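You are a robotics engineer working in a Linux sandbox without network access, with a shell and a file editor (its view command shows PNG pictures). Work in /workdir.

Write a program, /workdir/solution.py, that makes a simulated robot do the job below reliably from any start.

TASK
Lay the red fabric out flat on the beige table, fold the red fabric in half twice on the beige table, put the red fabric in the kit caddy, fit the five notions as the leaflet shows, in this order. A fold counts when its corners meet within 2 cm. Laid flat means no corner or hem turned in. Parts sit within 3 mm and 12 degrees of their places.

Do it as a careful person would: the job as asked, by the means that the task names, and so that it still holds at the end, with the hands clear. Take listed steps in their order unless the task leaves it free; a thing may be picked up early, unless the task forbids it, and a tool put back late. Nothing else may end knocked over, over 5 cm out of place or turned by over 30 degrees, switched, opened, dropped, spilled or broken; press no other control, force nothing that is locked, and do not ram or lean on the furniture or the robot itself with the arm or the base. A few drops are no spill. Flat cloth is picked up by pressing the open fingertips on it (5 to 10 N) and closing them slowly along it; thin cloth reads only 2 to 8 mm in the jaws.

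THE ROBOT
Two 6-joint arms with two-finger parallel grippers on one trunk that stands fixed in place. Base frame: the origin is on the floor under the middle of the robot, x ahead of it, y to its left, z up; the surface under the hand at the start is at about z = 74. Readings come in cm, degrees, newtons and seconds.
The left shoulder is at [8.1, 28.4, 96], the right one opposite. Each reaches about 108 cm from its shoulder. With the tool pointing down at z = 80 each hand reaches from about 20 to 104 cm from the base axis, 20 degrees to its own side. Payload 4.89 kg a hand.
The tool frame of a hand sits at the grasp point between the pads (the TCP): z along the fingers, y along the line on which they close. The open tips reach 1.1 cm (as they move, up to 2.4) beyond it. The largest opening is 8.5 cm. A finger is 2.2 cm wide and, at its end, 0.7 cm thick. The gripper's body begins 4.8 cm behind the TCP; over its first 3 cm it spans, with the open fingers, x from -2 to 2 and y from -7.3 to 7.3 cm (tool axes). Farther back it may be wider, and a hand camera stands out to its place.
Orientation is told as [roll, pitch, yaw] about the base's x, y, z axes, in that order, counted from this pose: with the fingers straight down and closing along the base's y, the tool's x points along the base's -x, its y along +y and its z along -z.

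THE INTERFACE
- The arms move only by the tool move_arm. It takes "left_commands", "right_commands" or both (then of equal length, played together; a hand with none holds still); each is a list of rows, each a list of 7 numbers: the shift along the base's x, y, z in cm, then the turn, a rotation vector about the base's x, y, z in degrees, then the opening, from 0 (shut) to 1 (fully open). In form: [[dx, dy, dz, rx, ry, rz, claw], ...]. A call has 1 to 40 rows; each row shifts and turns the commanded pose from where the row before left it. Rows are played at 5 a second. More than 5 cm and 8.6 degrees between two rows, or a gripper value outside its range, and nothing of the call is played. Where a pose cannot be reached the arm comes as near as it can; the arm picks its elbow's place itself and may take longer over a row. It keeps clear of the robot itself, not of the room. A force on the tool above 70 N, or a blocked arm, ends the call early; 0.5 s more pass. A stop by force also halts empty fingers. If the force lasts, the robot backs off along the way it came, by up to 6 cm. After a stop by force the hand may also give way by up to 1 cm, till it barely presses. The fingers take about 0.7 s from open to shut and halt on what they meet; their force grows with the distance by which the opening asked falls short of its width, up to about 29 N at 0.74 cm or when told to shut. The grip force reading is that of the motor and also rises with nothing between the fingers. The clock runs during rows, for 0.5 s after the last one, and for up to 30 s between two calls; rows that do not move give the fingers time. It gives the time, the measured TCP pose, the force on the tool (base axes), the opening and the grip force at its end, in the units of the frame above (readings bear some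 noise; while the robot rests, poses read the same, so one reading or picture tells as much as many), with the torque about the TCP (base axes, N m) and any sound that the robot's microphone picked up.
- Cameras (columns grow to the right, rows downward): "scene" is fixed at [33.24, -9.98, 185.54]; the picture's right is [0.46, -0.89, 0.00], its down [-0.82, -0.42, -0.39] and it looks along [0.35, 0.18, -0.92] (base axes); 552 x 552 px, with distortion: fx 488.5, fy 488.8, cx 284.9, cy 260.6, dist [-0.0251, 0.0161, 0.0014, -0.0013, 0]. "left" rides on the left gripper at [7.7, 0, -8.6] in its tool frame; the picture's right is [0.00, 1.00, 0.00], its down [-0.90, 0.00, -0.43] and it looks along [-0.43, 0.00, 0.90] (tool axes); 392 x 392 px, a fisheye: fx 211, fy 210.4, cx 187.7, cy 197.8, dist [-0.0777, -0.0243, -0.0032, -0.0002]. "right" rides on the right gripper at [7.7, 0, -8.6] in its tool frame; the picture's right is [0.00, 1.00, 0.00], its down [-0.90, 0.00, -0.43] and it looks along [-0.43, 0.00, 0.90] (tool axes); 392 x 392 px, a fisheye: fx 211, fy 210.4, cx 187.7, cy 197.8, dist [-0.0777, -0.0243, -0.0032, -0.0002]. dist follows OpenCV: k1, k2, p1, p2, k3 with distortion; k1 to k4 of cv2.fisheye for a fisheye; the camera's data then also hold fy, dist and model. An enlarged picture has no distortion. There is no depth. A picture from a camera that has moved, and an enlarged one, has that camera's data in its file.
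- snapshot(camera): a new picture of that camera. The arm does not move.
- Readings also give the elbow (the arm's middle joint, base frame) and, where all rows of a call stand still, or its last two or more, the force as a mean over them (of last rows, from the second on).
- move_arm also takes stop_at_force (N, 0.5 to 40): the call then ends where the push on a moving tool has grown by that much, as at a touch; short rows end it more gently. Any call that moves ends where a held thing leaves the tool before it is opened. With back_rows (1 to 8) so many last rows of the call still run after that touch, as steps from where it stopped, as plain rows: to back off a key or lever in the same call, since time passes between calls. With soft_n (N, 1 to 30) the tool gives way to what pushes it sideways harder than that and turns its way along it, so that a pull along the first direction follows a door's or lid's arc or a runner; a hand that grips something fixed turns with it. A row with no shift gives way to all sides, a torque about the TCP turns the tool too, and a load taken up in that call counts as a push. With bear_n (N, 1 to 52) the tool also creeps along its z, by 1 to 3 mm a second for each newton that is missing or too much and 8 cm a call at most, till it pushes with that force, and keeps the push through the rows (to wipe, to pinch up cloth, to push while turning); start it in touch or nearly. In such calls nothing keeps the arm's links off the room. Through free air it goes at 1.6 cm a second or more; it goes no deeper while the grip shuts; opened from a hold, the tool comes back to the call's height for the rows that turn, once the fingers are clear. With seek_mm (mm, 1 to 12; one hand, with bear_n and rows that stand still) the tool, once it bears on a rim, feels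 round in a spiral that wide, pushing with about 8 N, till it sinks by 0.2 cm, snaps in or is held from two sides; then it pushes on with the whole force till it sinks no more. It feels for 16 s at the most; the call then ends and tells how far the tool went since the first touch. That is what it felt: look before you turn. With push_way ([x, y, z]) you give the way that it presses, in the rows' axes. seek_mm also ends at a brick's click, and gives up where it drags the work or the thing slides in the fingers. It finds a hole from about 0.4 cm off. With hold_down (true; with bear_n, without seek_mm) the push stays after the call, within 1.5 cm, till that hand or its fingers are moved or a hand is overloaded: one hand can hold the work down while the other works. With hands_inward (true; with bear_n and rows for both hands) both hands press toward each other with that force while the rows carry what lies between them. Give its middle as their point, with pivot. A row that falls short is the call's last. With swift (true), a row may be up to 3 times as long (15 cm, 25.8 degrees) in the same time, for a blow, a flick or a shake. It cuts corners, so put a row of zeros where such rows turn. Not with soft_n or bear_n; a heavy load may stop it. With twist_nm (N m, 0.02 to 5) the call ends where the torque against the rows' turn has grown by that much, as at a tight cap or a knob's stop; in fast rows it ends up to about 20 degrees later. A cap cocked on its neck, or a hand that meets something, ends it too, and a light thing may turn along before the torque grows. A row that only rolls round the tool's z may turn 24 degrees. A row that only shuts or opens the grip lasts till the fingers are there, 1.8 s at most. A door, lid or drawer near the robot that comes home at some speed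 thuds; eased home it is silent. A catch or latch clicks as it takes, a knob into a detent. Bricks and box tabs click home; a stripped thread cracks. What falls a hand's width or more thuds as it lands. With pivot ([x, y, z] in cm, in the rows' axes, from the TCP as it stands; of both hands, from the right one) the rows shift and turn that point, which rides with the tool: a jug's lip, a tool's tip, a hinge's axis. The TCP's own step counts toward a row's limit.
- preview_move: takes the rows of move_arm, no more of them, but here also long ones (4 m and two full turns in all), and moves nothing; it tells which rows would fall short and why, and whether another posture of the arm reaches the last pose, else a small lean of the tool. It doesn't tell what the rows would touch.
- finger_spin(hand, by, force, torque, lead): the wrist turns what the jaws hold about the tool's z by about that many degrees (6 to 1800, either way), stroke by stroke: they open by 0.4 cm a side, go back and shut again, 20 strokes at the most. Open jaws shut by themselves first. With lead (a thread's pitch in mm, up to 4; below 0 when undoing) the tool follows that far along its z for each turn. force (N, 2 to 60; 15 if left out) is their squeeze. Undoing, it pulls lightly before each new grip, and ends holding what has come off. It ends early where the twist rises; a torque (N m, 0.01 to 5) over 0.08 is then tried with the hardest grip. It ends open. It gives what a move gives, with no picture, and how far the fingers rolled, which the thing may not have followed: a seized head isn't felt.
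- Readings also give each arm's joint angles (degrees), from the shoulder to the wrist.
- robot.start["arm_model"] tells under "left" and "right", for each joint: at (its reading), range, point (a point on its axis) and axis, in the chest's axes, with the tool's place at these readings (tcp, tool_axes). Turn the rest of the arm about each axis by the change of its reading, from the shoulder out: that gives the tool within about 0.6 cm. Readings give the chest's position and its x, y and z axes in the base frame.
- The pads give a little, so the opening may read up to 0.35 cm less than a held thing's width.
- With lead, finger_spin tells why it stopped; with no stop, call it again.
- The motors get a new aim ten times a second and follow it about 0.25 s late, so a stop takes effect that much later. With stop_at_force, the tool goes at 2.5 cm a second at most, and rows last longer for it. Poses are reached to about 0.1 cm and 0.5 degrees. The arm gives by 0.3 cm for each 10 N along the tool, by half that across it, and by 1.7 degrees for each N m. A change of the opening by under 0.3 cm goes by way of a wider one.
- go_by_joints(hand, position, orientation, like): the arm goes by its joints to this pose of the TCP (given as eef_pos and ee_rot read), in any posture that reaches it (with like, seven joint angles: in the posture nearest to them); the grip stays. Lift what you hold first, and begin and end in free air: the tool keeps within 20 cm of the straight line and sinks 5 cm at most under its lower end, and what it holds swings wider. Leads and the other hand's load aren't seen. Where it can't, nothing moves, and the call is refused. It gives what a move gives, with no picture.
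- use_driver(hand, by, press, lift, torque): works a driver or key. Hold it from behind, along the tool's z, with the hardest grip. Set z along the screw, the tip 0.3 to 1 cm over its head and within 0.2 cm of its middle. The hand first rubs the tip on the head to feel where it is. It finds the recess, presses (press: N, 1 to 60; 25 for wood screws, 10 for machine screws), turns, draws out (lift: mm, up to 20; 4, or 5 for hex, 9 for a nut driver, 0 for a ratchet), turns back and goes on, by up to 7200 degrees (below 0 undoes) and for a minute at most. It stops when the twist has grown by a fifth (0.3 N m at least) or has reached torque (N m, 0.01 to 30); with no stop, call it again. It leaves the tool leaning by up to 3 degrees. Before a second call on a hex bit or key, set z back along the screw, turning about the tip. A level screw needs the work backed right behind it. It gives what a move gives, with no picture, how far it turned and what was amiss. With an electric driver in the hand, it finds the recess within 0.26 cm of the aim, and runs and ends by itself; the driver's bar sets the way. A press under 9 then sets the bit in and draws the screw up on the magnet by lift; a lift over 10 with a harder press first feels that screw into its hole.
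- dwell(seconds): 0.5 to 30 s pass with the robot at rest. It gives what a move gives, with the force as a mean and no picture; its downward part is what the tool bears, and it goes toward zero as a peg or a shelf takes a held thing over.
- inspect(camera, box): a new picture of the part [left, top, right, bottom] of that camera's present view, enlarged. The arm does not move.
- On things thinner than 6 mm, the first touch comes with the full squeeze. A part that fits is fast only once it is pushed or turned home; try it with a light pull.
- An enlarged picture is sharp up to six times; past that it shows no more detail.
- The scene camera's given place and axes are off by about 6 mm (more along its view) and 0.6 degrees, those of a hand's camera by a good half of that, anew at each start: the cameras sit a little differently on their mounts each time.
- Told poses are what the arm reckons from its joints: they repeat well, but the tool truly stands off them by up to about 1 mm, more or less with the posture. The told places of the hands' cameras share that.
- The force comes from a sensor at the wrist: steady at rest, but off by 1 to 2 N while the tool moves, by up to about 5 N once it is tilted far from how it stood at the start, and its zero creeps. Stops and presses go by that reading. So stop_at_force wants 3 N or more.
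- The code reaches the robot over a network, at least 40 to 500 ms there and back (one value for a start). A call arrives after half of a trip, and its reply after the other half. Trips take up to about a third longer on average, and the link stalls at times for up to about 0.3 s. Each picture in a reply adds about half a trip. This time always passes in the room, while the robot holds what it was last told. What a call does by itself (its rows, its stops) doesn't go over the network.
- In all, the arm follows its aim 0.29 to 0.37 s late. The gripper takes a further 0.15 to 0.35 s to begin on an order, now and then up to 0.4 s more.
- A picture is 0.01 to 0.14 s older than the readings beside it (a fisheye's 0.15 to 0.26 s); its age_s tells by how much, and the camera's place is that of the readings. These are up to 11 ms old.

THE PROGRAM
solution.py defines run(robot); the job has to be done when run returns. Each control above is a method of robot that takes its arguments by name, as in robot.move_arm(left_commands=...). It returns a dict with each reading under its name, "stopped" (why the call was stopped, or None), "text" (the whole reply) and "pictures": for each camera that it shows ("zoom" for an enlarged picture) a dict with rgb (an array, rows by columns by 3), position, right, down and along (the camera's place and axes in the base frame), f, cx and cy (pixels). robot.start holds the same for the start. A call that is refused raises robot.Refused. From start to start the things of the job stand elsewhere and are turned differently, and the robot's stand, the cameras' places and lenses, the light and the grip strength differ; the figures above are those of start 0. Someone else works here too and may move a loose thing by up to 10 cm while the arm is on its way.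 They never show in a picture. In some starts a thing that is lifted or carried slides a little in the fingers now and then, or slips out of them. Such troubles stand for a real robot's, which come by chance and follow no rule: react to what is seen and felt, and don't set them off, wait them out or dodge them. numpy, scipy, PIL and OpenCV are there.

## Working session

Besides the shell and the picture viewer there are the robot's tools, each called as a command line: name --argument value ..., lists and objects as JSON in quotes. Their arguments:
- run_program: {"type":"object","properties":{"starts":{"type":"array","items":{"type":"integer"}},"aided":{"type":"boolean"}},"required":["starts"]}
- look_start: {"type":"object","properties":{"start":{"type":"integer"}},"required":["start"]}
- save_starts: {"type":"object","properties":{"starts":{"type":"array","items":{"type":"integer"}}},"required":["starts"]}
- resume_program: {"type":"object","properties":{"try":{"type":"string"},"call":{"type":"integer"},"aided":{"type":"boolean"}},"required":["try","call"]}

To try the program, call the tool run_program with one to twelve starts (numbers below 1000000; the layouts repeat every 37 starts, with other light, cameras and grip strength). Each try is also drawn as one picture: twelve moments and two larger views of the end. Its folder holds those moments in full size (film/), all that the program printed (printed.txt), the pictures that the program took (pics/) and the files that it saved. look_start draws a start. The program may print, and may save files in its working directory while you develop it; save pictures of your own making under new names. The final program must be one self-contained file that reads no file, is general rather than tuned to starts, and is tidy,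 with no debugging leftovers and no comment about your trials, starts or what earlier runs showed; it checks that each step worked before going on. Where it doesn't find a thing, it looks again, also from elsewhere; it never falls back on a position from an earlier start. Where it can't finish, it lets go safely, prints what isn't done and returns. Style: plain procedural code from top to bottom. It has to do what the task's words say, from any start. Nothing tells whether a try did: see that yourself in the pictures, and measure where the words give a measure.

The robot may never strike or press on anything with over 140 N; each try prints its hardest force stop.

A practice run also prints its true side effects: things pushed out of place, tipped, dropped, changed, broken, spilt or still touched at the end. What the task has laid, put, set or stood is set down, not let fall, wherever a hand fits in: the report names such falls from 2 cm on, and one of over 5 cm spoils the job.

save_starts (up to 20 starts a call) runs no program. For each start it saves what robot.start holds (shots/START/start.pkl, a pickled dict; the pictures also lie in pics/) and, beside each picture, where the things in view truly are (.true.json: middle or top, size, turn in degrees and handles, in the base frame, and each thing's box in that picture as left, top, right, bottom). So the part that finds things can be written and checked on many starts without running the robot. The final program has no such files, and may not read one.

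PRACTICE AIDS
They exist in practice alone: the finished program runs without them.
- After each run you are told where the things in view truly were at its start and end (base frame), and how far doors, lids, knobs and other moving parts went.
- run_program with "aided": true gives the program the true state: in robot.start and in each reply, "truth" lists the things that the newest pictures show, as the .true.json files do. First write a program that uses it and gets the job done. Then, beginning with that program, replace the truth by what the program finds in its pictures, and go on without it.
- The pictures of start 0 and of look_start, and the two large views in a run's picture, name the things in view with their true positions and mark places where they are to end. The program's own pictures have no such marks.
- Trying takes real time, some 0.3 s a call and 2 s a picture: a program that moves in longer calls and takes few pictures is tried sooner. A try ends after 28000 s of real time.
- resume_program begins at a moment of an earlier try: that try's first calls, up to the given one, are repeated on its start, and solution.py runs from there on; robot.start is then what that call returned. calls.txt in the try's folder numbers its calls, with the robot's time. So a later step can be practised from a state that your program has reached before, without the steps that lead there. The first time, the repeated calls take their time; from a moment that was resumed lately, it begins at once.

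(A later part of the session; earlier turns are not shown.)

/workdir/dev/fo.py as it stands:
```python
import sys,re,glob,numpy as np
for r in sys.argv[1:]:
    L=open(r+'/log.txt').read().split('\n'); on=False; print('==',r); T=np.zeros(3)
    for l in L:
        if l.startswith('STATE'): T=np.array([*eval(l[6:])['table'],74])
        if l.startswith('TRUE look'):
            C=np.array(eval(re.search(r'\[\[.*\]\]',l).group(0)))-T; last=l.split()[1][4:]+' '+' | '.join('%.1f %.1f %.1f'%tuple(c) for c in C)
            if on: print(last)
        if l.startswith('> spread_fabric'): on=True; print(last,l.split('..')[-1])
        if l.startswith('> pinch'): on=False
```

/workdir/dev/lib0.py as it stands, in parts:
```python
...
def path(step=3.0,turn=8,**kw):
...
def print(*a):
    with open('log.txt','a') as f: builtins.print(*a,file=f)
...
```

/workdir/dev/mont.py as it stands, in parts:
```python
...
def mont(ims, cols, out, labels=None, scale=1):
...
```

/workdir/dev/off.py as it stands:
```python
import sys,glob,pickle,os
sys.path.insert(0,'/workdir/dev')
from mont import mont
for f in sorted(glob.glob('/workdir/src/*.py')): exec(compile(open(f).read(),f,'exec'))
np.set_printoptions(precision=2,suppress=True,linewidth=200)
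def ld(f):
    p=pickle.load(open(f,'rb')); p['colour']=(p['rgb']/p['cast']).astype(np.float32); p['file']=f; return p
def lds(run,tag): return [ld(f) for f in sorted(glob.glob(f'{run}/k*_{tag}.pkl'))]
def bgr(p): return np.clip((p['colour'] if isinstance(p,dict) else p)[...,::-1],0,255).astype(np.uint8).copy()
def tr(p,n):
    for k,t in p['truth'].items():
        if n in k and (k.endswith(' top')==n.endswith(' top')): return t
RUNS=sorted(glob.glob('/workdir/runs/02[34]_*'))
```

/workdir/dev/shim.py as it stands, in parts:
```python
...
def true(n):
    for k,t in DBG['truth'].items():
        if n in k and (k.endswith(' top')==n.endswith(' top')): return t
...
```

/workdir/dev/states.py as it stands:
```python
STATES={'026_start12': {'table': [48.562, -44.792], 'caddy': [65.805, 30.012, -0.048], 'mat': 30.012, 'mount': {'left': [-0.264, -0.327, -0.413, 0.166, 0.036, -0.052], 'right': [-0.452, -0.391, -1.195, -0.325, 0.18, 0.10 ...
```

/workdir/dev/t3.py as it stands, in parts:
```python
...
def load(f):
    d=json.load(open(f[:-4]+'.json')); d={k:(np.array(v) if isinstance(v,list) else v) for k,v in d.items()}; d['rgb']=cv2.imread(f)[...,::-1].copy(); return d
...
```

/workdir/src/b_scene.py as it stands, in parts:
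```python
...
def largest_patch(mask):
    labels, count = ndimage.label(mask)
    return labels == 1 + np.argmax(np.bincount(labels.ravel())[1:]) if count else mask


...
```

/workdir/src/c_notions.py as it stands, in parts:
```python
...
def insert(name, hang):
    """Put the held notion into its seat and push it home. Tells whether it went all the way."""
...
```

View /workdir/v/a.png

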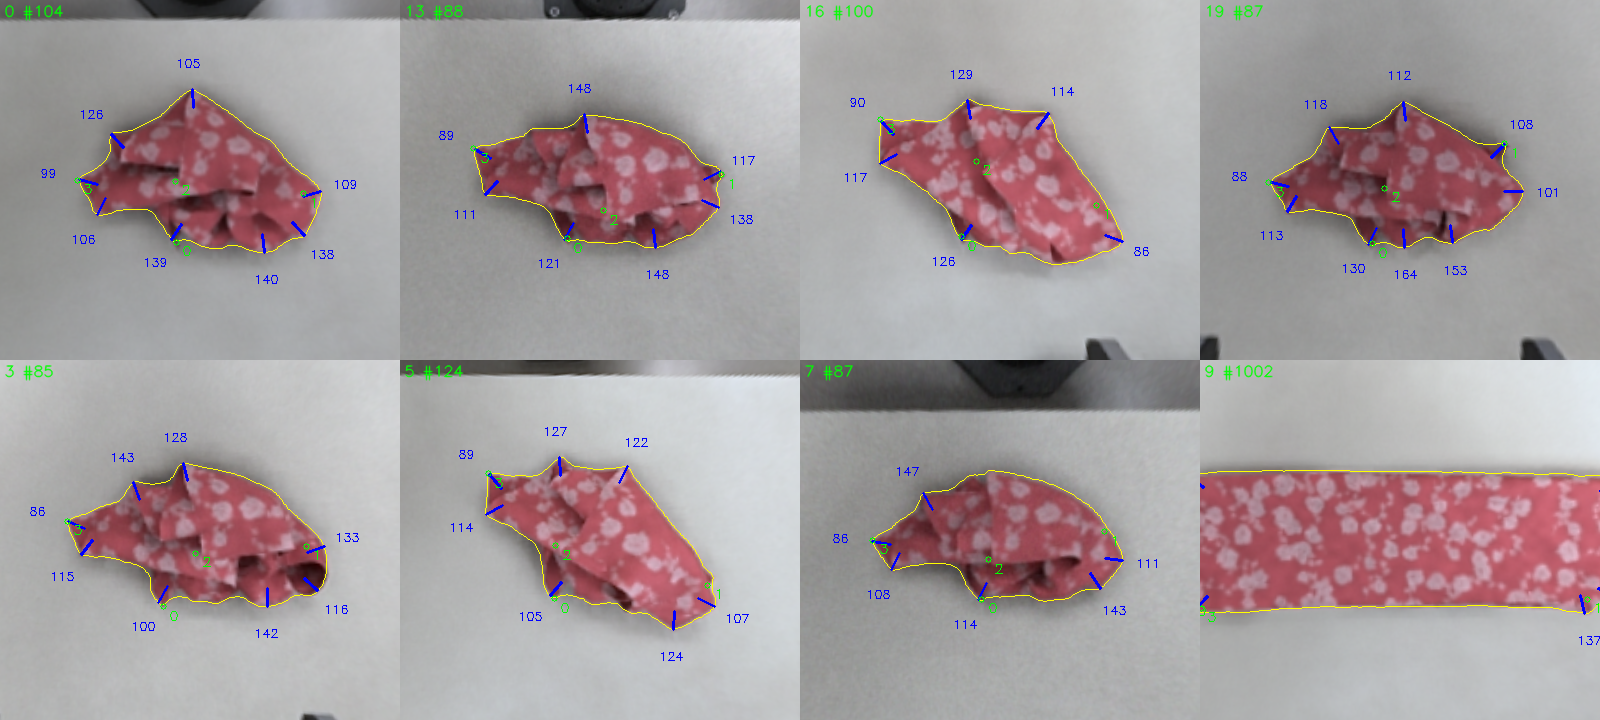

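```bash
cd /workdir && grep -h -B2 '^> hang_between' runs/034_start{0,3,19}/log.txt | grep 'stopped' | cut -c1-330 | head -12; grep -h '^> pinch' -B1 runs/034_start0/log.txt | cut -c1-200 | head -24
```

```text
  #123 t=232 l23 [57.64, 8.8, 109.99] [0.0, -0.2, -89.8] F[-0.1, -3.0, -0.1] o0.21 r23 [57.55, -32.62, 110.04] [0.0, 0.1, 90.2] F[-0.4, 2.4, -0.5] o0.21 stopped in row 17 (right hand): the force on the tool changed by as much as was asked; the commanded pose now lies on the row's line, as far along as 
  #191 t=415 l8 [57.61, 8.57, 110.06] [0.2, -0.2, -89.8] F[0.0, -3.4, 0.0] o0.21 r8 [57.58, -32.44, 109.95] [-0.1, -0.1, 90.1] F[0.2, 2.7, 0.0] o0.21 stopped in row 8 (left hand): the force on the tool changed by as much as was asked; the commanded pose now lies on the row's line, as far along as th
  #198 t=431 l10 [57.53, 8.58, 110.06] [0.0, -0.3, -90.2] F[-0.1, -2.7, 0.0] o0.21 r10 [57.52, -32.42, 110.0] [0.1, -0.3, 90.0] F[-0.7, 2.3, 0.5] o0.21 stopped in row 10 (left hand): the force on the tool changed by as much as was asked; the commanded pose now lies on the row's line, as far along as t
  #237 t=543 l14 [57.54, 6.88, 110.02] [0.1, -0.1, -90.2] F[0.5, -2.5, -0.5] o0.28 r14 [57.55, -30.61, 110.01] [-0.1, -0.3, 90.0] F[0.6, 2.7, 0.3] o0.21 stopped in row 11 (left hand): the force on the tool changed by as much as was asked; the commanded pose now lies on the row's line, as far along as t
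  #244 t=560 l15 [57.59, 6.92, 109.98] [-0.1, 0.0, -90.3] F[-0.2, -1.7, -0.5] o0.28 r15 [57.53, -30.67, 110.02] [0.1, -0.3, 90.1] F[-0.1, 2.1, 0.0] o0.21 stopped in row 12 (right hand): the force on the tool changed by as much as was asked; the commanded pose now lies on the row's line, as far along as 
  #285 t=673 l8 [57.6, 8.21, 110.03] [-0.1, -0.1, -90.2] F[-0.1, -2.1, -0.3] o0.21 r8 [57.57, -31.91, 109.97] [-0.1, -0.1, 89.9] F[0.0, 2.2, 0.0] o0.17 stopped in row 8 (right hand): the force on the tool changed by as much as was asked; the commanded pose now lies on the row's line, as far along as t
  #292 t=690 l11 [57.61, 8.27, 109.95] [-0.1, 0.0, -90.0] F[-0.3, -2.5, -0.2] o0.21 r11 [57.58, -32.06, 110.02] [-0.2, -0.3, 89.9] F[0.1, 2.4, 0.1] o0.17 stopped in row 11 (left hand): the force on the tool changed by as much as was asked; the commanded pose now lies on the row's line, as far along as t
  #331 t=800 l9 [57.53, 7.79, 110.02] [0.0, -0.2, -89.9] F[0.1, -1.9, -0.3] o0.24 r9 [57.56, -31.49, 110.05] [0.1, -0.1, 89.8] F[-0.5, 2.7, 0.9] o0.21 stopped in row 8 (left hand): the force on the tool changed by as much as was asked; the commanded pose now lies on the row's line, as far along as th
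  #338 t=816 l12 [57.56, 7.84, 110.01] [-0.1, -0.1, -89.9] F[0.0, -2.4, 0.0] o0.24 r12 [57.53, -31.53, 110.02] [0.0, -0.2, 90.1] F[-0.1, 2.3, 0.4] o0.21 stopped in row 11 (left hand): the force on the tool changed by as much as was asked; the commanded pose now lies on the row's line, as far along as t
  #377 t=926 l8 [57.68, 8.89, 110.02] [0.1, -0.4, -90.0] F[0.2, -3.4, 0.1] o0.21 r8 [57.59, -32.58, 110.0] [-0.1, 0.0, 90.0] F[0.1, 2.8, 1.1] o0.17 stopped in row 8 (left hand): the force on the tool changed by as much as was asked; the commanded pose now lies on the row's line, as far along as th
  #384 t=943 l10 [57.59, 8.76, 110.03] [-0.2, -0.1, -90.1] F[0.2, -2.7, -0.2] o0.21 r10 [57.66, -32.57, 110.04] [0.3, -0.1, 90.0] F[-0.4, 2.5, 0.4] o0.17 stopped in row 10 (right hand): the force on the tool changed by as much as was asked; the commanded pose now lies on the row's line, as far along as 
  #498 t=1261 l8 [57.59, 8.81, 110.04] [0.1, -0.2, -90.1] F[0.0, -3.0, -0.3] o0.21 r8 [57.57, -32.61, 109.99] [0.1, -0.2, 90.1] F[-0.6, 3.0, 0.0] o0.17 stopped in row 8 (left hand): the force on the tool changed by as much as was asked; the commanded pose now lies on the row's line, as far along as th
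  #108 t=189 r5 [61.91, -20.73, 79.4] [0.0, 0.2, 84.0] F[-0.1, 0.2, -0.2] o0.21
> pinch #108 t189 right {'place': [61.53, -22.45], 'inward': 75.98, 'angle': 99.38} -> True 
--
  #120 t=223 l5 [63.43, -14.78, 79.36] [-0.3, 0.3, -45.2] F[-0.3, -0.3, -0.1] o0.21
> pinch #120 t223 left {'place': [62.37, -13.39], 'inward': -53.45, 'angle': 103.61} 1.8 -> True 
--
  #136 t=266 r5 [47.36, -22.71, 79.39] [-0.2, 0.0, 33.9] F[-0.6, -0.1, 0.0] o0.24
> pinch #136 t266 right {'place': [45.73, -23.5], 'inward': 25.82, 'angle': 83.4} 1.8 -> True 
--
  #165 t=350 l5 [64.66, -4.48, 79.3] [0.0, 0.0, -106.9] F[0.3, 0.0, -0.2] o0.21
> pinch #165 t350 left {'place': [65.38, -2.85], 'inward': -114.73, 'angle': 89.77} 1.8 -> True 
--
  #180 t=390 r5 [54.83, -24.53, 79.39] [0.1, 0.0, 26.5] F[-0.4, 0.0, 0.0] o0.00
> pinch #180 t390 right {'place': [53.08, -25.07], 'inward': 18.38, 'angle': 90.86} 1.8 -> False 
--
  #188 t=407 r5 [54.47, -23.8, 79.37] [0.1, -0.1, 21.5] F[-0.2, 1.1, 0.2] o0.21
> pinch #188 t407 right {'place': [52.34, -24.39], 'inward': 13.58, 'angle': 84.93} 2.2 -> True 
--
  #219 t=493 l5 [55.13, -8.5, 79.38] [-0.1, -0.2, -66.6] F[0.0, 0.0, 0.0] o0.32
> pinch #219 t493 left {'place': [54.7, -6.81], 'inward': -74.34, 'angle': 83.64} 1.8 -> True 
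--
  #234 t=534 r5 [57.52, -16.93, 79.31] [0.0, -0.2, 18.0] F[-0.4, -0.1, -0.2] o0.21
> pinch #234 t534 right {'place': [55.71, -17.28], 'inward': 10.03, 'angle': 82.43} 1.8 -> True 
--
```

```bash
cd /workdir && grep -H 'left the tool' runs/*/log.txt | cut -c1-260; grep -H 'hang_between_hands.*-> 0' runs/*/log.txt | cut -c1-200; python3 dev/fo.py runs/034_start{0,3,5,7,13,9}
```

```text
runs/010_start1/log.txt:t=11.6 real 3.6 ('r', 12, [61.42, -19.97, 76.16], [0.0, 0.1, 95.0], [-0.4, 0.5, 0.3], 4.55, 0.1) ['stopped in row 3 (right hand): the held thing left the tool; the commanded pose is now the measured one']
runs/016_start1/log.txt:t=142.9 real 9.4 ('r', 40, [55.24, -5.75, 75.25], [-0.1, 0.0, 89.7], [-0.1, -0.5, 1.0], 8.51, 0.3) ['stopped in row 16 (left hand): the held thing left the tool; the commanded pose is now the measured one']
runs/025_start12/log.txt:  #71 t=92 l5 [54.76, 40.57, 77.46] [0.1, 0.0, 90.2] F[-0.1, 0.2, 0.2] o4.93 stopped in row 3 (left hand): the held thing left the tool; the commanded pose is now the measured one
runs/034_start13/log.txt:  #714 t=1639 l35 [46.96, 40.71, 79.73] [-0.2, 0.2, 90.3] F[-1.5, -0.6, 0.7] o0.00 stopped in row 18 (left hand): the held thing left the tool; the commanded pose is now the measured one
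runs/034_start9/log.txt:  #261 t=480 r5 [46.16, -27.99, 76.77] [-0.2, -0.2, 23.3] F[-0.5, -0.3, -0.4] o0.00 stopped in row 5 (right hand): the held thing left the tool; the commanded pose is now the measured one
== runs/034_start0
#550 32.1 5.2 0.1 | 31.8 49.8 0.9 | 2.2 50.5 0.1 | 2.4 4.9 0.1  [[60.55, -12.09], 0.18, 29.05, 45.19]
#560 28.0 5.0 0.1 | 27.8 50.0 0.9 | -1.8 50.6 0.0 | -1.7 5.4 -0.2
#583 27.9 5.0 0.2 | 27.8 50.3 0.2 | 27.9 50.5 0.4 | 27.8 5.7 1.1
#591 27.9 -1.6 -0.5 | 28.2 43.8 0.2 | 28.3 44.0 0.5 | 27.7 -1.1 0.9
#604 27.9 44.4 1.9 | 28.0 43.8 0.1 | 28.0 44.0 0.4 | 27.8 45.0 0.1
#622 -1.0 49.3 1.9 | -0.4 49.4 0.1 | -0.6 49.4 0.3 | -1.4 49.2 -0.3
#635 23.9 65.1 3.2 | 24.3 64.5 1.6 | 24.4 64.4 2.0 | 24.3 64.3 2.1
== runs/034_start3
#326 32.3 5.6 0.1 | 32.2 50.2 0.1 | 2.8 50.9 0.4 | 2.7 5.2 0.1  [[60.58, -21.93], -0.18, 28.96, 44.78]
#336 28.2 5.0 0.1 | 27.9 50.7 0.1 | -1.4 50.7 -0.5 | -1.5 5.2 -0.4
#365 27.7 4.9 0.1 | 27.8 50.5 0.1 | 27.9 50.5 0.1 | 27.9 5.3 0.7
#373 27.6 -1.4 -1.0 | 27.8 43.9 0.1 | 27.8 43.9 0.1 | 28.0 -1.5 0.6
#386 27.4 44.4 2.0 | 27.8 43.7 0.1 | 27.8 43.8 0.2 | 27.9 45.1 0.3
#404 -0.8 48.8 2.0 | -0.1 49.3 0.0 | -0.3 49.3 0.1 | -1.4 49.4 -0.1
#417 24.1 65.8 3.0 | 28.4 78.3 1.1 | 24.4 66.6 1.1 | 24.0 65.0 1.3
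== runs/034_start5
#210 2.9 4.8 0.1 | 2.8 50.5 0.1 | 32.2 50.2 0.1 | 32.3 5.6 0.1  [[71.09, -6.74], -0.02, 29.15, 44.59]
#220 -1.7 4.9 -0.2 | -1.2 50.5 -1.1 | 27.8 50.7 0.1 | 27.8 5.2 0.1
#233 27.4 5.1 0.9 | 28.3 49.6 0.7 | 27.0 50.9 0.1 | 27.6 5.3 0.1
#241 27.9 -1.7 0.8 | 27.9 43.1 0.7 | 26.6 44.4 0.1 | 28.2 -1.4 0.0
#254 28.0 47.1 0.1 | 28.1 44.4 0.1 | 26.6 45.1 0.1 | 28.7 45.4 0.8
#258 28.0 47.1 0.1 | 28.1 44.4 0.1 | 26.6 45.1 0.1 | 28.7 45.4 0.8
== runs/034_start7
#220 32.2 6.2 0.5 | 32.2 50.3 0.3 | 3.0 51.3 0.1 | 3.0 5.7 0.1  [[70.9, -16.11], -0.5, 29.16, 44.76]
#230 28.2 5.0 0.6 | 27.6 50.3 0.3 | -1.5 50.2 -0.6 | -1.1 4.9 -0.7
#244 28.4 5.3 0.4 | 28.4 50.1 0.5 | 28.3 50.0 1.0 | 28.1 5.5 0.7
#252 28.3 -1.5 0.3 | 27.6 43.8 0.5 | 27.5 43.7 1.0 | 28.0 -1.2 0.7
#265 27.7 44.9 0.9 | 27.7 43.7 0.4 | 27.6 43.6 0.4 | 27.2 45.5 0.5
#283 -0.9 49.6 0.9 | 0.3 49.6 0.4 | 0.3 49.5 0.5 | -1.6 49.1 0.4
#296 24.2 65.0 2.5 | 15.6 62.7 3.4 | 15.6 63.2 4.1 | 24.9 64.2 2.5
== runs/034_start13
#557 2.6 4.8 0.4 | 3.1 50.0 1.5 | 31.9 50.6 0.1 | 32.2 5.3 0.1  [[55.93, -17.07], 0.34, 29.21, 45.06]
#567 -2.0 5.4 -0.5 | -1.0 49.6 1.6 | 27.6 50.9 0.1 | 27.5 5.3 0.1
#591 27.7 5.3 1.0 | 26.3 48.6 0.4 | 27.9 50.6 0.1 | 27.5 5.3 0.1
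#599 27.9 -1.4 0.5 | 26.1 42.1 0.4 | 27.7 44.3 0.1 | 27.5 -1.1 -0.9
#612 28.0 44.8 1.6 | 26.0 42.5 0.2 | 27.8 44.4 0.1 | 27.6 43.9 2.7
#630 -1.1 49.2 1.6 | 1.3 47.3 0.2 | -0.6 49.1 0.0 | -0.3 48.8 2.6
#643 23.9 64.3 1.7 | 26.5 65.5 1.3 | 25.0 63.3 1.1 | 24.0 65.0 2.7
== runs/034_start9
#186 2.5 4.7 0.1 | 2.5 50.2 0.8 | 32.1 50.3 0.1 | 32.1 5.5 0.1  [[55.64, -17.18], 0.17, 29.87, 45.24]
#196 -1.4 5.4 -0.1 | -1.3 50.3 0.8 | 28.4 50.9 0.1 | 28.2 5.1 0.1
#226 27.5 5.3 0.9 | 28.4 50.2 0.3 | 28.0 51.2 0.1 | 28.1 5.4 0.1
#230 27.5 5.3 0.9 | 28.4 50.2 0.3 | 28.0 51.2 0.1 | 28.1 5.4 0.1
#324 31.8 5.8 1.3 | 32.0 50.0 0.1 | 2.3 50.7 0.1 | 2.8 5.0 0.1  [[55.67, -16.81], 0.01, 29.36, 45.36]
#334 27.8 5.2 1.3 | 27.9 50.3 0.1 | -1.4 50.2 -1.0 | -1.5 5.2 0.0
#364 27.4 5.0 1.2 | 28.1 50.1 0.2 | 28.0 50.5 0.8 | 28.3 5.3 1.0
#368 27.4 5.0 1.2 | 28.1 50.1 0.2 | 28.0 50.5 0.8 | 28.3 5.3 1.0
#601 3.5 4.4 0.1 | 3.0 49.3 1.7 | 31.9 50.5 0.3 | 33.0 5.8 0.3  [[55.92, -17.25], 1.74, 29.26, 45.47]
#611 -0.7 5.7 -1.3 | -0.7 49.5 1.8 | 28.4 50.6 0.3 | 27.8 5.2 0.2
#641 27.6 5.4 1.8 | 26.2 48.5 0.5 | 28.4 50.3 0.2 | 27.8 5.2 0.2
#645 27.6 5.4 1.8 | 26.2 48.5 0.5 | 28.4 50.3 0.2 | 27.8 5.2 0.2
#917 31.6 5.8 1.0 | 30.5 49.2 0.1 | 2.5 51.5 0.4 | 2.3 5.8 0.2  [[55.07, -16.25], -0.36, 29.15, 45.73]
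#927 28.3 4.9 0.7 | 26.9 48.9 0.1 | -1.1 50.6 0.0 | -1.3 5.6 0.2
#932 28.3 4.9 0.7 | 26.9 48.9 0.1 | -1.1 50.6 0.0 | -1.3 5.6 0.2
#942 31.9 6.2 0.7 | 30.6 50.1 0.1 | 2.6 52.1 0.1 | 2.4 6.4 0.2
#962 31.9 6.3 0.7 | 30.6 50.2 0.1 | 2.6 52.2 0.1 | 2.4 6.4 0.2
#962 31.9 6.3 0.7 | 30.6 50.2 0.1 | 2.6 52.2 0.1 | 2.4 6.4 0.2  [[55.43, -15.66], -0.21, 29.29, 45.81]
#972 28.1 5.1 0.6 | 26.8 49.1 0.1 | -1.2 50.7 0.0 | -1.5 5.6 0.2
#1002 27.5 4.8 0.5 | 27.2 48.8 0.1 | 27.2 50.8 0.8 | 28.2 5.9 0.9
```

```bash
cd /workdir && awk '/> fit_notion.*tape/{f=1} f{print} /> fit_notion.*pincushion/{exit}' runs/034_start0/log.txt | grep -v 'o8.5' | cut -c1-170 | head -60; grep -n -i -A12 'side effect' runs/034_start0/*.txt | head -30
```

```text
> fit_notion #680 t1688 tape measure -> None 
> sight_notion #686 t1696 pincushion -> [[59.48, 59.57, 78.03], 0.0] [[0.08, -0.03, 2.03], 0, None]
> plan_grip #686 t1696 pincushion [59.48, 59.57, 78.03] 0.0 -> [6.1, [[59.48, 59.57, 77.3], [0.0, 0.0, 90.0], 6.0], 3.3] 
  #687 t=1701 l15 [59.52, 59.49, 79.81] [0.2, -0.2, 89.7] F[-0.6, -0.5, -0.5] o6.05
  #688 t=1704 l5 [59.5, 59.59, 77.6] [0.2, -0.2, 89.7] F[-0.1, -0.1, -0.3] o6.05
  #689 t=1705 l2 [59.49, 59.58, 77.3] [0.0, 0.2, 90.2] F[0.0, 0.0, -0.5] o6.05
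  #690 t=1708 l5 [59.48, 59.57, 77.32] [0.0, 0.2, 90.2] F[-0.1, 0.0, 0.7] o4.76
  #691 t=1713 l19 [60.81, 44.6, 81.32] [-0.1, -0.1, 89.8] F[-3.0, -8.9, 23.5] o3.29
> insert #691 t1713 pincushion 3.3 -> False [4.02, 3.29]
  #692 t=1717 l3 [60.91, 44.55, 81.47] [-0.1, -0.1, 89.7] F[-0.2, -0.6, -0.2] o5.95
  #693 t=1719 l4 [60.71, 44.83, 83.3] [-0.2, -0.1, 89.8] F[0.2, -0.3, -0.6] o5.95
  #694 t=1720 l1 [60.73, 44.84, 86.03] [-0.1, -0.1, 89.8] F[-0.3, -0.4, -0.6] o5.95
> find_caddy #703 t1734 -> None [-10.47, 0.21, -1.07]
> sight_notion #707 t1739 pincushion -> None -
> sight_notion #713 t1746 pincushion -> [[61.2, 46.01, 79.78], 1.78] [[0.1, -0.79, 1.88], 23, None]
> plan_grip #713 t1746 pincushion [61.2, 46.01, 79.78] 1.78 -> [1.02, [[61.2, 46.01, 79.08], [0.0, 0.0, 15.0], 6.0], 3.3] 
  #714 t=1748 l4 [61.16, 46.03, 81.6] [-0.1, 0.2, 15.2] F[-0.1, -0.4, 0.1] o6.05
  #715 t=1750 l5 [61.26, 46.08, 79.39] [-0.1, 0.2, 15.2] F[0.1, -0.6, 0.1] o6.05
  #716 t=1752 l2 [61.26, 45.95, 79.09] [-0.1, 0.2, 15.2] F[-0.4, -0.3, -0.1] o6.05
  #717 t=1753 l2 [61.17, 46.05, 79.12] [0.0, -0.2, 14.7] F[-0.1, -0.5, -0.3] o6.05
  #718 t=1756 l5 [61.17, 46.05, 79.13] [0.0, -0.2, 14.7] F[-0.8, -0.2, 2.7] o4.87
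  #719 t=1762 l23 [61.09, 45.58, 80.2] [0.0, -0.1, 88.8] F[0.1, 0.0, -0.8] o4.87
  #720 t=1763 l2 [61.11, 45.59, 80.31] [0.0, -0.1, 89.3] F[-0.5, -0.3, -0.6] o4.87
  #721 t=1767 l19 [61.12, 45.59, 79.13] [-0.1, -0.1, 89.4] F[0.0, 0.0, 1.1] o4.87 stopped in row 12 (left hand): the force on the tool changed by as much as was asked; th
  #722 t=1784 l5 [61.22, 45.6, 79.12] [-0.1, 0.1, 89.2] F[-3.3, 0.1, 7.4] o4.87 the left tool went since the first touch: [0.08, 0.01, 0.0]
> insert #722 t1784 pincushion 3.3 -> False [1.82, 4.87]
  #723 t=1788 l14 [53.59, 45.1, 79.95] [-3.8, -0.5, 90.0] F[16.1, -1.3, 47.9] o4.87
  #724 t=1790 l25 [53.57, 45.17, 79.8] [-3.6, -0.6, 90.0] F[0.3, -0.4, -1.7] o4.72 stopped in row 2 (left hand): the force on the tool changed by as much as was asked; th
  #725 t=1792 l3 [53.51, 45.17, 79.93] [-3.4, -0.5, 90.0] F[0.1, -0.4, -0.7] o5.98
  #726 t=1794 l4 [53.55, 45.18, 82.91] [-3.5, -0.5, 90.0] F[0.1, -0.2, -1.0] o5.98
  #727 t=1795 l1 [53.5, 45.18, 86.0] [-3.5, -0.5, 90.0] F[-0.4, 0.0, -1.3] o5.98
> set_aside #727 t1795 pincushion 3.3 -> None 
> find_caddy #736 t1808 -> None [-10.45, -0.56, 3.23]
> sight_notion #740 t1813 pincushion -> None -
> sight_notion #746 t1820 pincushion -> [[50.91, 45.36, 78.83], 0.29] [[-1.19, -0.04, 1.53], 42, None]
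> plan_grip #746 t1820 pincushion [50.91, 45.36, 78.83] 0.29 -> [1.09, [[50.91, 45.36, 77.59], [0.0, 0.0, 15.0], 6.0], 3.3] 
  #747 t=1823 l5 [50.9, 45.32, 80.03] [0.0, 0.1, 14.9] F[-0.7, -0.5, -0.4] o5.98
  #748 t=1825 l5 [50.92, 45.34, 77.91] [0.0, 0.0, 14.9] F[-0.3, -0.7, -0.2] o5.98
  #749 t=1827 l2 [50.9, 45.43, 77.62] [0.0, 0.0, 15.4] F[0.1, -0.1, -0.4] o5.98
  #750 t=1828 l2 [50.94, 45.35, 77.62] [0.0, 0.0, 14.9] F[-0.2, -0.3, -0.1] o5.98
  #751 t=1832 l5 [50.93, 45.33, 77.59] [0.0, 0.0, 14.9] F[-0.4, -0.6, -0.5] o4.69
  #752 t=1837 l21 [57.98, 45.62, 80.32] [0.2, -0.1, 92.9] F[-0.5, -0.1, -0.5] o4.69
  #753 t=1838 l2 [57.98, 45.62, 80.3] [0.2, -0.1, 93.4] F[-0.2, -0.3, -0.8] o4.69
  #754 t=1843 l19 [58.0, 45.6, 78.37] [0.2, -0.1, 93.4] F[0.0, -0.8, 0.6] o4.69 stopped in row 16 (left hand): the force on the tool changed by as much as was asked; the 
> insert #754 t1843 pincushion 3.3 -> True [1.07, 4.69]
  #755 t=1845 l3 [57.99, 45.6, 78.39] [-0.2, -0.3, 93.5] F[-0.2, -0.2, -0.3] o5.39
  #756 t=1847 l4 [58.01, 45.57, 81.39] [-0.3, -0.3, 93.5] F[-0.3, -0.9, -1.1] o5.39
  #757 t=1848 l2 [58.01, 45.59, 85.96] [-0.1, -0.2, 93.5] F[0.4, 0.0, -0.8] o5.39
> find_caddy #766 t1861 -> None [-10.46, -0.52, 3.34]
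> fit_notion #766 t1861 pincushion -> None 
```

```bash
cd /workdir && ls runs/034_start0/pics | tail -130 | grep png | tr '\n' ' '; python3 - <<'E'
import json,glob
t=json.load(open(sorted(glob.glob('/workdir/shots/0/pics/*scene*.true.json'))[0]))
for x in (t if isinstance(t,list) else t.get('things',t)): print(json.dumps(x)[:420])
E
```

```text
446_left.png 453_right.png 466_right.png 482_left.png 504_right.png 510_right.png 521_right.png 533_left.png 549_right.png 573_left.png 579_right.png 590_right.png 610_right.png 621_right.png 644_right.png 652_right.png 666_right.png 669_left.png 672_zoom.png 675_zoom.png 684_right.png 698_left.png 701_zoom.png 704_zoom.png 717_zoom.png 718_left.png 721_zoom.png 725_zoom.png 738_left.png 741_zoom.png 744_zoom.png 747_zoom.png 750_zoom.png 761_left.png 764_zoom.png 768_zoom.png 771_zoom.png 772_left.png 775_zoom.png 778_zoom.png 795_left.png 798_zoom.png 801_zoom.png 804_zoom.png 805_left.png 808_zoom.png 811_zoom.png 826_left.png 829_zoom.png 832_zoom.png 835_zoom.png 838_zoom.png 851_left.png 854_zoom.png 857_zoom.png 860_zoom.png 863_zoom.png 877_left.png 880_zoom.png 883_zoom.png 886_zoom.png 889_zoom.png 905_left.png 908_zoom.png 911_zoom.png {"name": "red fabric", "centre": [61.5, -8.0, 76.2], "corners": [[51.6, -10.1, 75.6], [61.6, -22.7, 74.1], [69.0, -2.3, 74.9], [62.3, 2.4, 78.0]], "top_z": 81.6, "own_corners": [[68.5, -11.7, 77.2], [63.1, 2.4, 74.7], [61.7, -11.8, 78.9], [61.6, -22.7, 74.1]], "lies_open": 0.2, "box": [296, 302, 371, 387]}
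{"name": "beige table", "top": [86.5, 32.0, 74.0], "size": [142.0, 84.0], "yaw": 90.0}
{"name": "kit caddy", "top": [75.3, 35.0, 75.1], "size": [26.2, 19.5], "yaw": -90.0}
{"name": "fabric glue pen", "centre": [48.6, 20.8, 77.9], "size": [2.0, 2.0, 7.2], "yaw": -83.0, "tilt": 0, "foot_top_z": [74.3, 81.5], "box": [189, 324, 203, 341]}
{"name": "round tape measure", "centre": [50.8, 40.8, 75.4], "size": [5.0, 5.0, 2.2], "yaw": -90.0, "tilt": 0, "foot_top_z": [74.3, 76.5], "box": [121, 278, 144, 300]}
{"name": "brass thimble", "centre": [60.9, 12.0, 75.1], "size": [2.0, 2.0, 2.3], "yaw": 162.0, "tilt": 0, "foot_top_z": [74.0, 76.3], "box": [253, 303, 262, 312]}
{"name": "pincushion", "centre": [59.4, 59.6, 76.0], "size": [4.8, 4.8, 4.1], "yaw": 153.0, "tilt": 0, "foot_top_z": [74.0, 78.1], "box": [79, 219, 102, 239]}
{"name": "chalk liner", "centre": [64.2, 8.1, 77.0], "size": [1.5, 1.5, 6.0], "yaw": -170.0, "tilt": 0, "foot_top_z": [74.0, 80.0], "box": [275, 295, 281, 307]}
{"name": "kit caddy", "centre": [71.2, 35.0, 76.0], "size": [27.4, 29.0, 3.4], "yaw": -90.0, "tilt": 0, "foot_top_z": [74.3, 77.7], "box": [119, 163, 272, 305]}
{"name": "black class mat", "centre": [66.0, 35.0, 74.1], "size": [30.0, 42.0, 0.3], "yaw": -90.0, "tilt": 0, "foot_top_z": [74.0, 74.3], "box": [89, 207, 279, 352]}
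```

```bash
cd /workdir && cat dev/mont.py; python3 - <<'E'
import sys; sys.path.insert(0,'dev')
from mont import mont
import cv2
fs='747 750 768 771 775 778 804 808 811 832'.split()
mont([cv2.resize(cv2.imread(f'runs/034_start0/pics/{f}_zoom.png'),(330,330)) for f in fs],5,'v/a.png',fs)
E
```

```text
import sys, cv2, numpy as np
def mont(ims, cols, out, labels=None, scale=1):
    ims=[cv2.resize(i,None,fx=scale,fy=scale,interpolation=cv2.INTER_AREA if scale<1 else cv2.INTER_CUBIC) if scale!=1 else i.copy() for i in ims]
    h=max(i.shape[0] for i in ims); w=max(i.shape[1] for i in ims)
    rows=(len(ims)+cols-1)//cols
    M=np.zeros((rows*h,cols*w,3),np.uint8)
    for k,i in enumerate(ims):
        if i.ndim==2: i=cv2.cvtColor(i,cv2.COLOR_GRAY2BGR)
        if labels: cv2.putText(i,str(labels[k]),(4,16),0,0.5,(0,255,0),1,cv2.LINE_AA)
        M[k//cols*h:k//cols*h+i.shape[0],k%cols*w:k%cols*w+i.shape[1]]=i
    cv2.imwrite(out,M)
if __name__=='__main__':
    out,cols,scale=sys.argv[1],int(sys.argv[2]),float(sys.argv[3])
    fs=sys.argv[4:]
    mont([cv2.imread(f) for f in fs],cols,out,[ '/'.join(f.replace('/pics','').split('/')[-2:]) for f in fs],scale)
```

View /workdir/v/a.png

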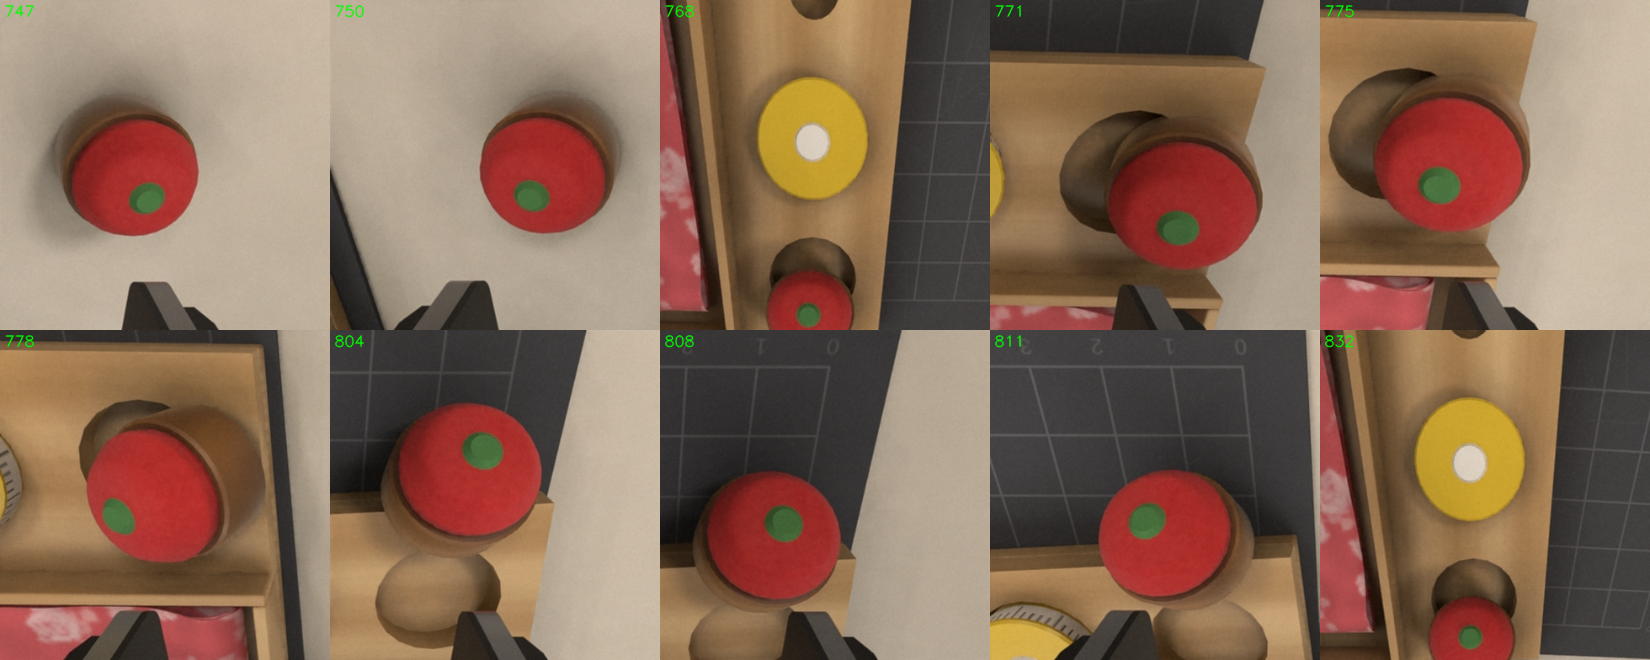

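```bash
cd /workdir && python3 - <<'E'
import sys; sys.path.insert(0,'dev')
from off import *
from states import STATES
ims=[];lab=[];ims2=[]
for s in (0,13,16,19,3,5,9):
    fs=sorted(glob.glob(f'runs/034_start{s}/pics/*_zoom.png'),key=lambda f:int(f.split('/')[-1].split('_')[0]))
    im=cv2.imread(fs[-2]); c=(im[...,::-1]/np.array(STATES[f'034_start{s}']['cast']['left'])).astype(np.float32)
    h,sa,v=cv2.split(cv2.cvtColor(cv2.GaussianBlur(c,(0,0),2),cv2.COLOR_RGB2HSV))
    ims.append(cv2.resize(im,(260,260))); lab.append(str(s))
    ims2.append(cv2.resize(cv2.applyColorMap(np.clip((h-25)/30*255,0,255).astype(np.uint8),cv2.COLORMAP_JET)*(sa>0.25)[...,None].astype(np.uint8),(260,260)))
mont(ims+ims2,7,'v/a.png',lab+lab)
E
```

```text
(no output)
```

View /workdir/v/a.png

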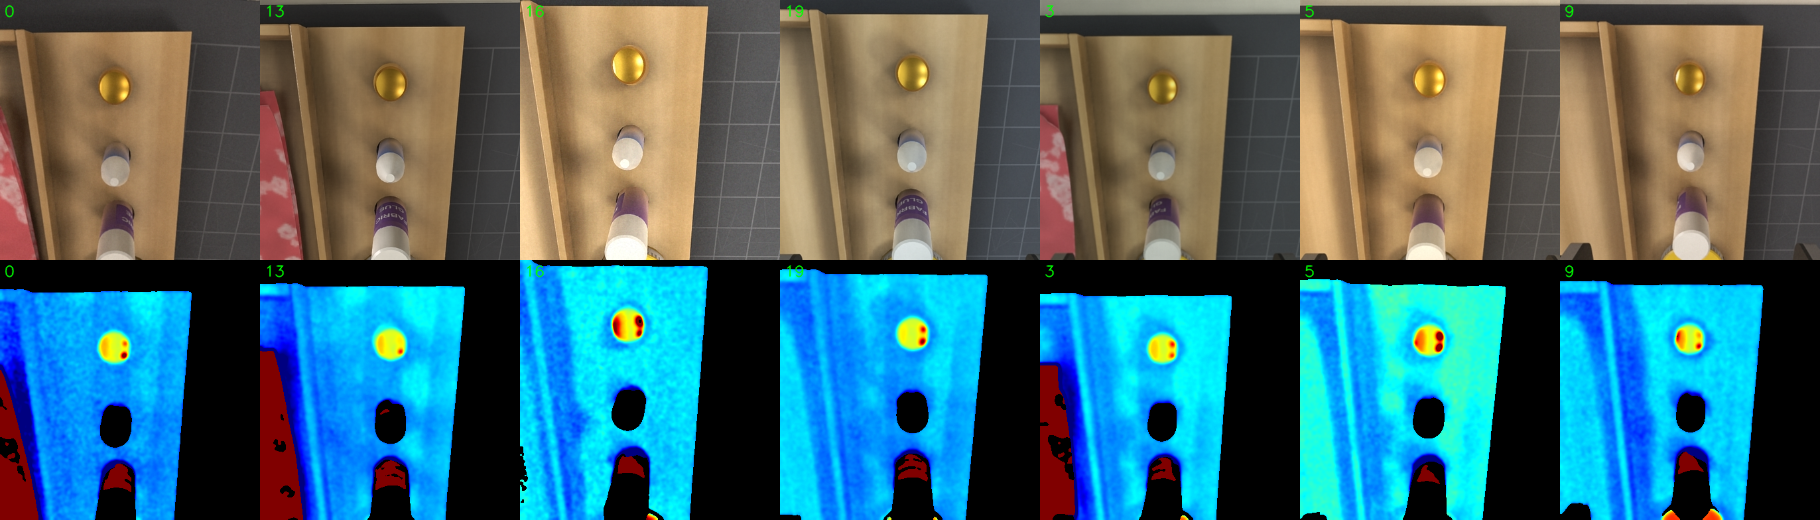

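```bash
cd /workdir && python3 - <<'E'
import sys; sys.path.insert(0,'dev')
from off import *
from states import STATES
ims=[];lab=[];ims2=[]
for s in (0,13,16,19,3,5,9):
  fs=sorted(glob.glob(f'runs/034_start{s}/pics/*_zoom.png'),key=lambda f:int(f.split('/')[-1].split('_')[0]))
  for f,L in ((fs[-2],ims),(fs[3],ims2)):
    im=cv2.imread(f); c=(im[...,::-1]/np.array(STATES[f'034_start{s}']['cast']['left'])).astype(np.float32)
    h,sa,v=cv2.split(cv2.cvtColor(cv2.GaussianBlur(c,(0,0),1),cv2.COLOR_RGB2HSV))
    L.append(cv2.resize(cv2.applyColorMap(np.clip((sa-0.3)/0.6*255,0,255).astype(np.uint8),cv2.COLORMAP_JET),(260,260))); lab.append(str(s))
    if L is ims:
        m=largest_patch(ndimage.binary_opening((abs(h-48)<7.5)&(sa>0.5)&(np.arange(len(h))<len(h)/2)[:,None],iterations=3)); w=(abs(h-35)<8)&(sa>0.25)&~ndimage.binary_dilation(m,iterations=8)&(np.arange(len(h))<len(h)*.8)[:,None]
        print(s,'brass',np.percentile(h[m],(5,50)),np.percentile(sa[m],(5,20,50)),'wood',np.percentile(h[w],(50,99)),np.percentile(sa[w],(50,99)))
mont(ims+ims2,7,'v/a.png')
E
```

```text
0 brass [41.8  43.42] [0.65 0.68 0.72] wood [33.31 36.09] [0.35 0.49]
13 brass [41.72 43.34] [0.66 0.69 0.73] wood [33.87 36.61] [0.35 0.47]
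16 brass [41.99 44.28] [0.6  0.65 0.71] wood [35.1  37.24] [0.34 0.48]
19 brass [41.75 42.97] [0.62 0.68 0.72] wood [33.82 36.04] [0.33 0.45]
3 brass [41.65 43.45] [0.61 0.69 0.72] wood [34.78 36.78] [0.35 0.48]
5 brass [42.04 44.28] [0.63 0.66 0.72] wood [36.4  38.53] [0.32 0.47]
9 brass [41.65 43.39] [0.62 0.67 0.73] wood [34.82 36.36] [0.35 0.49]
```

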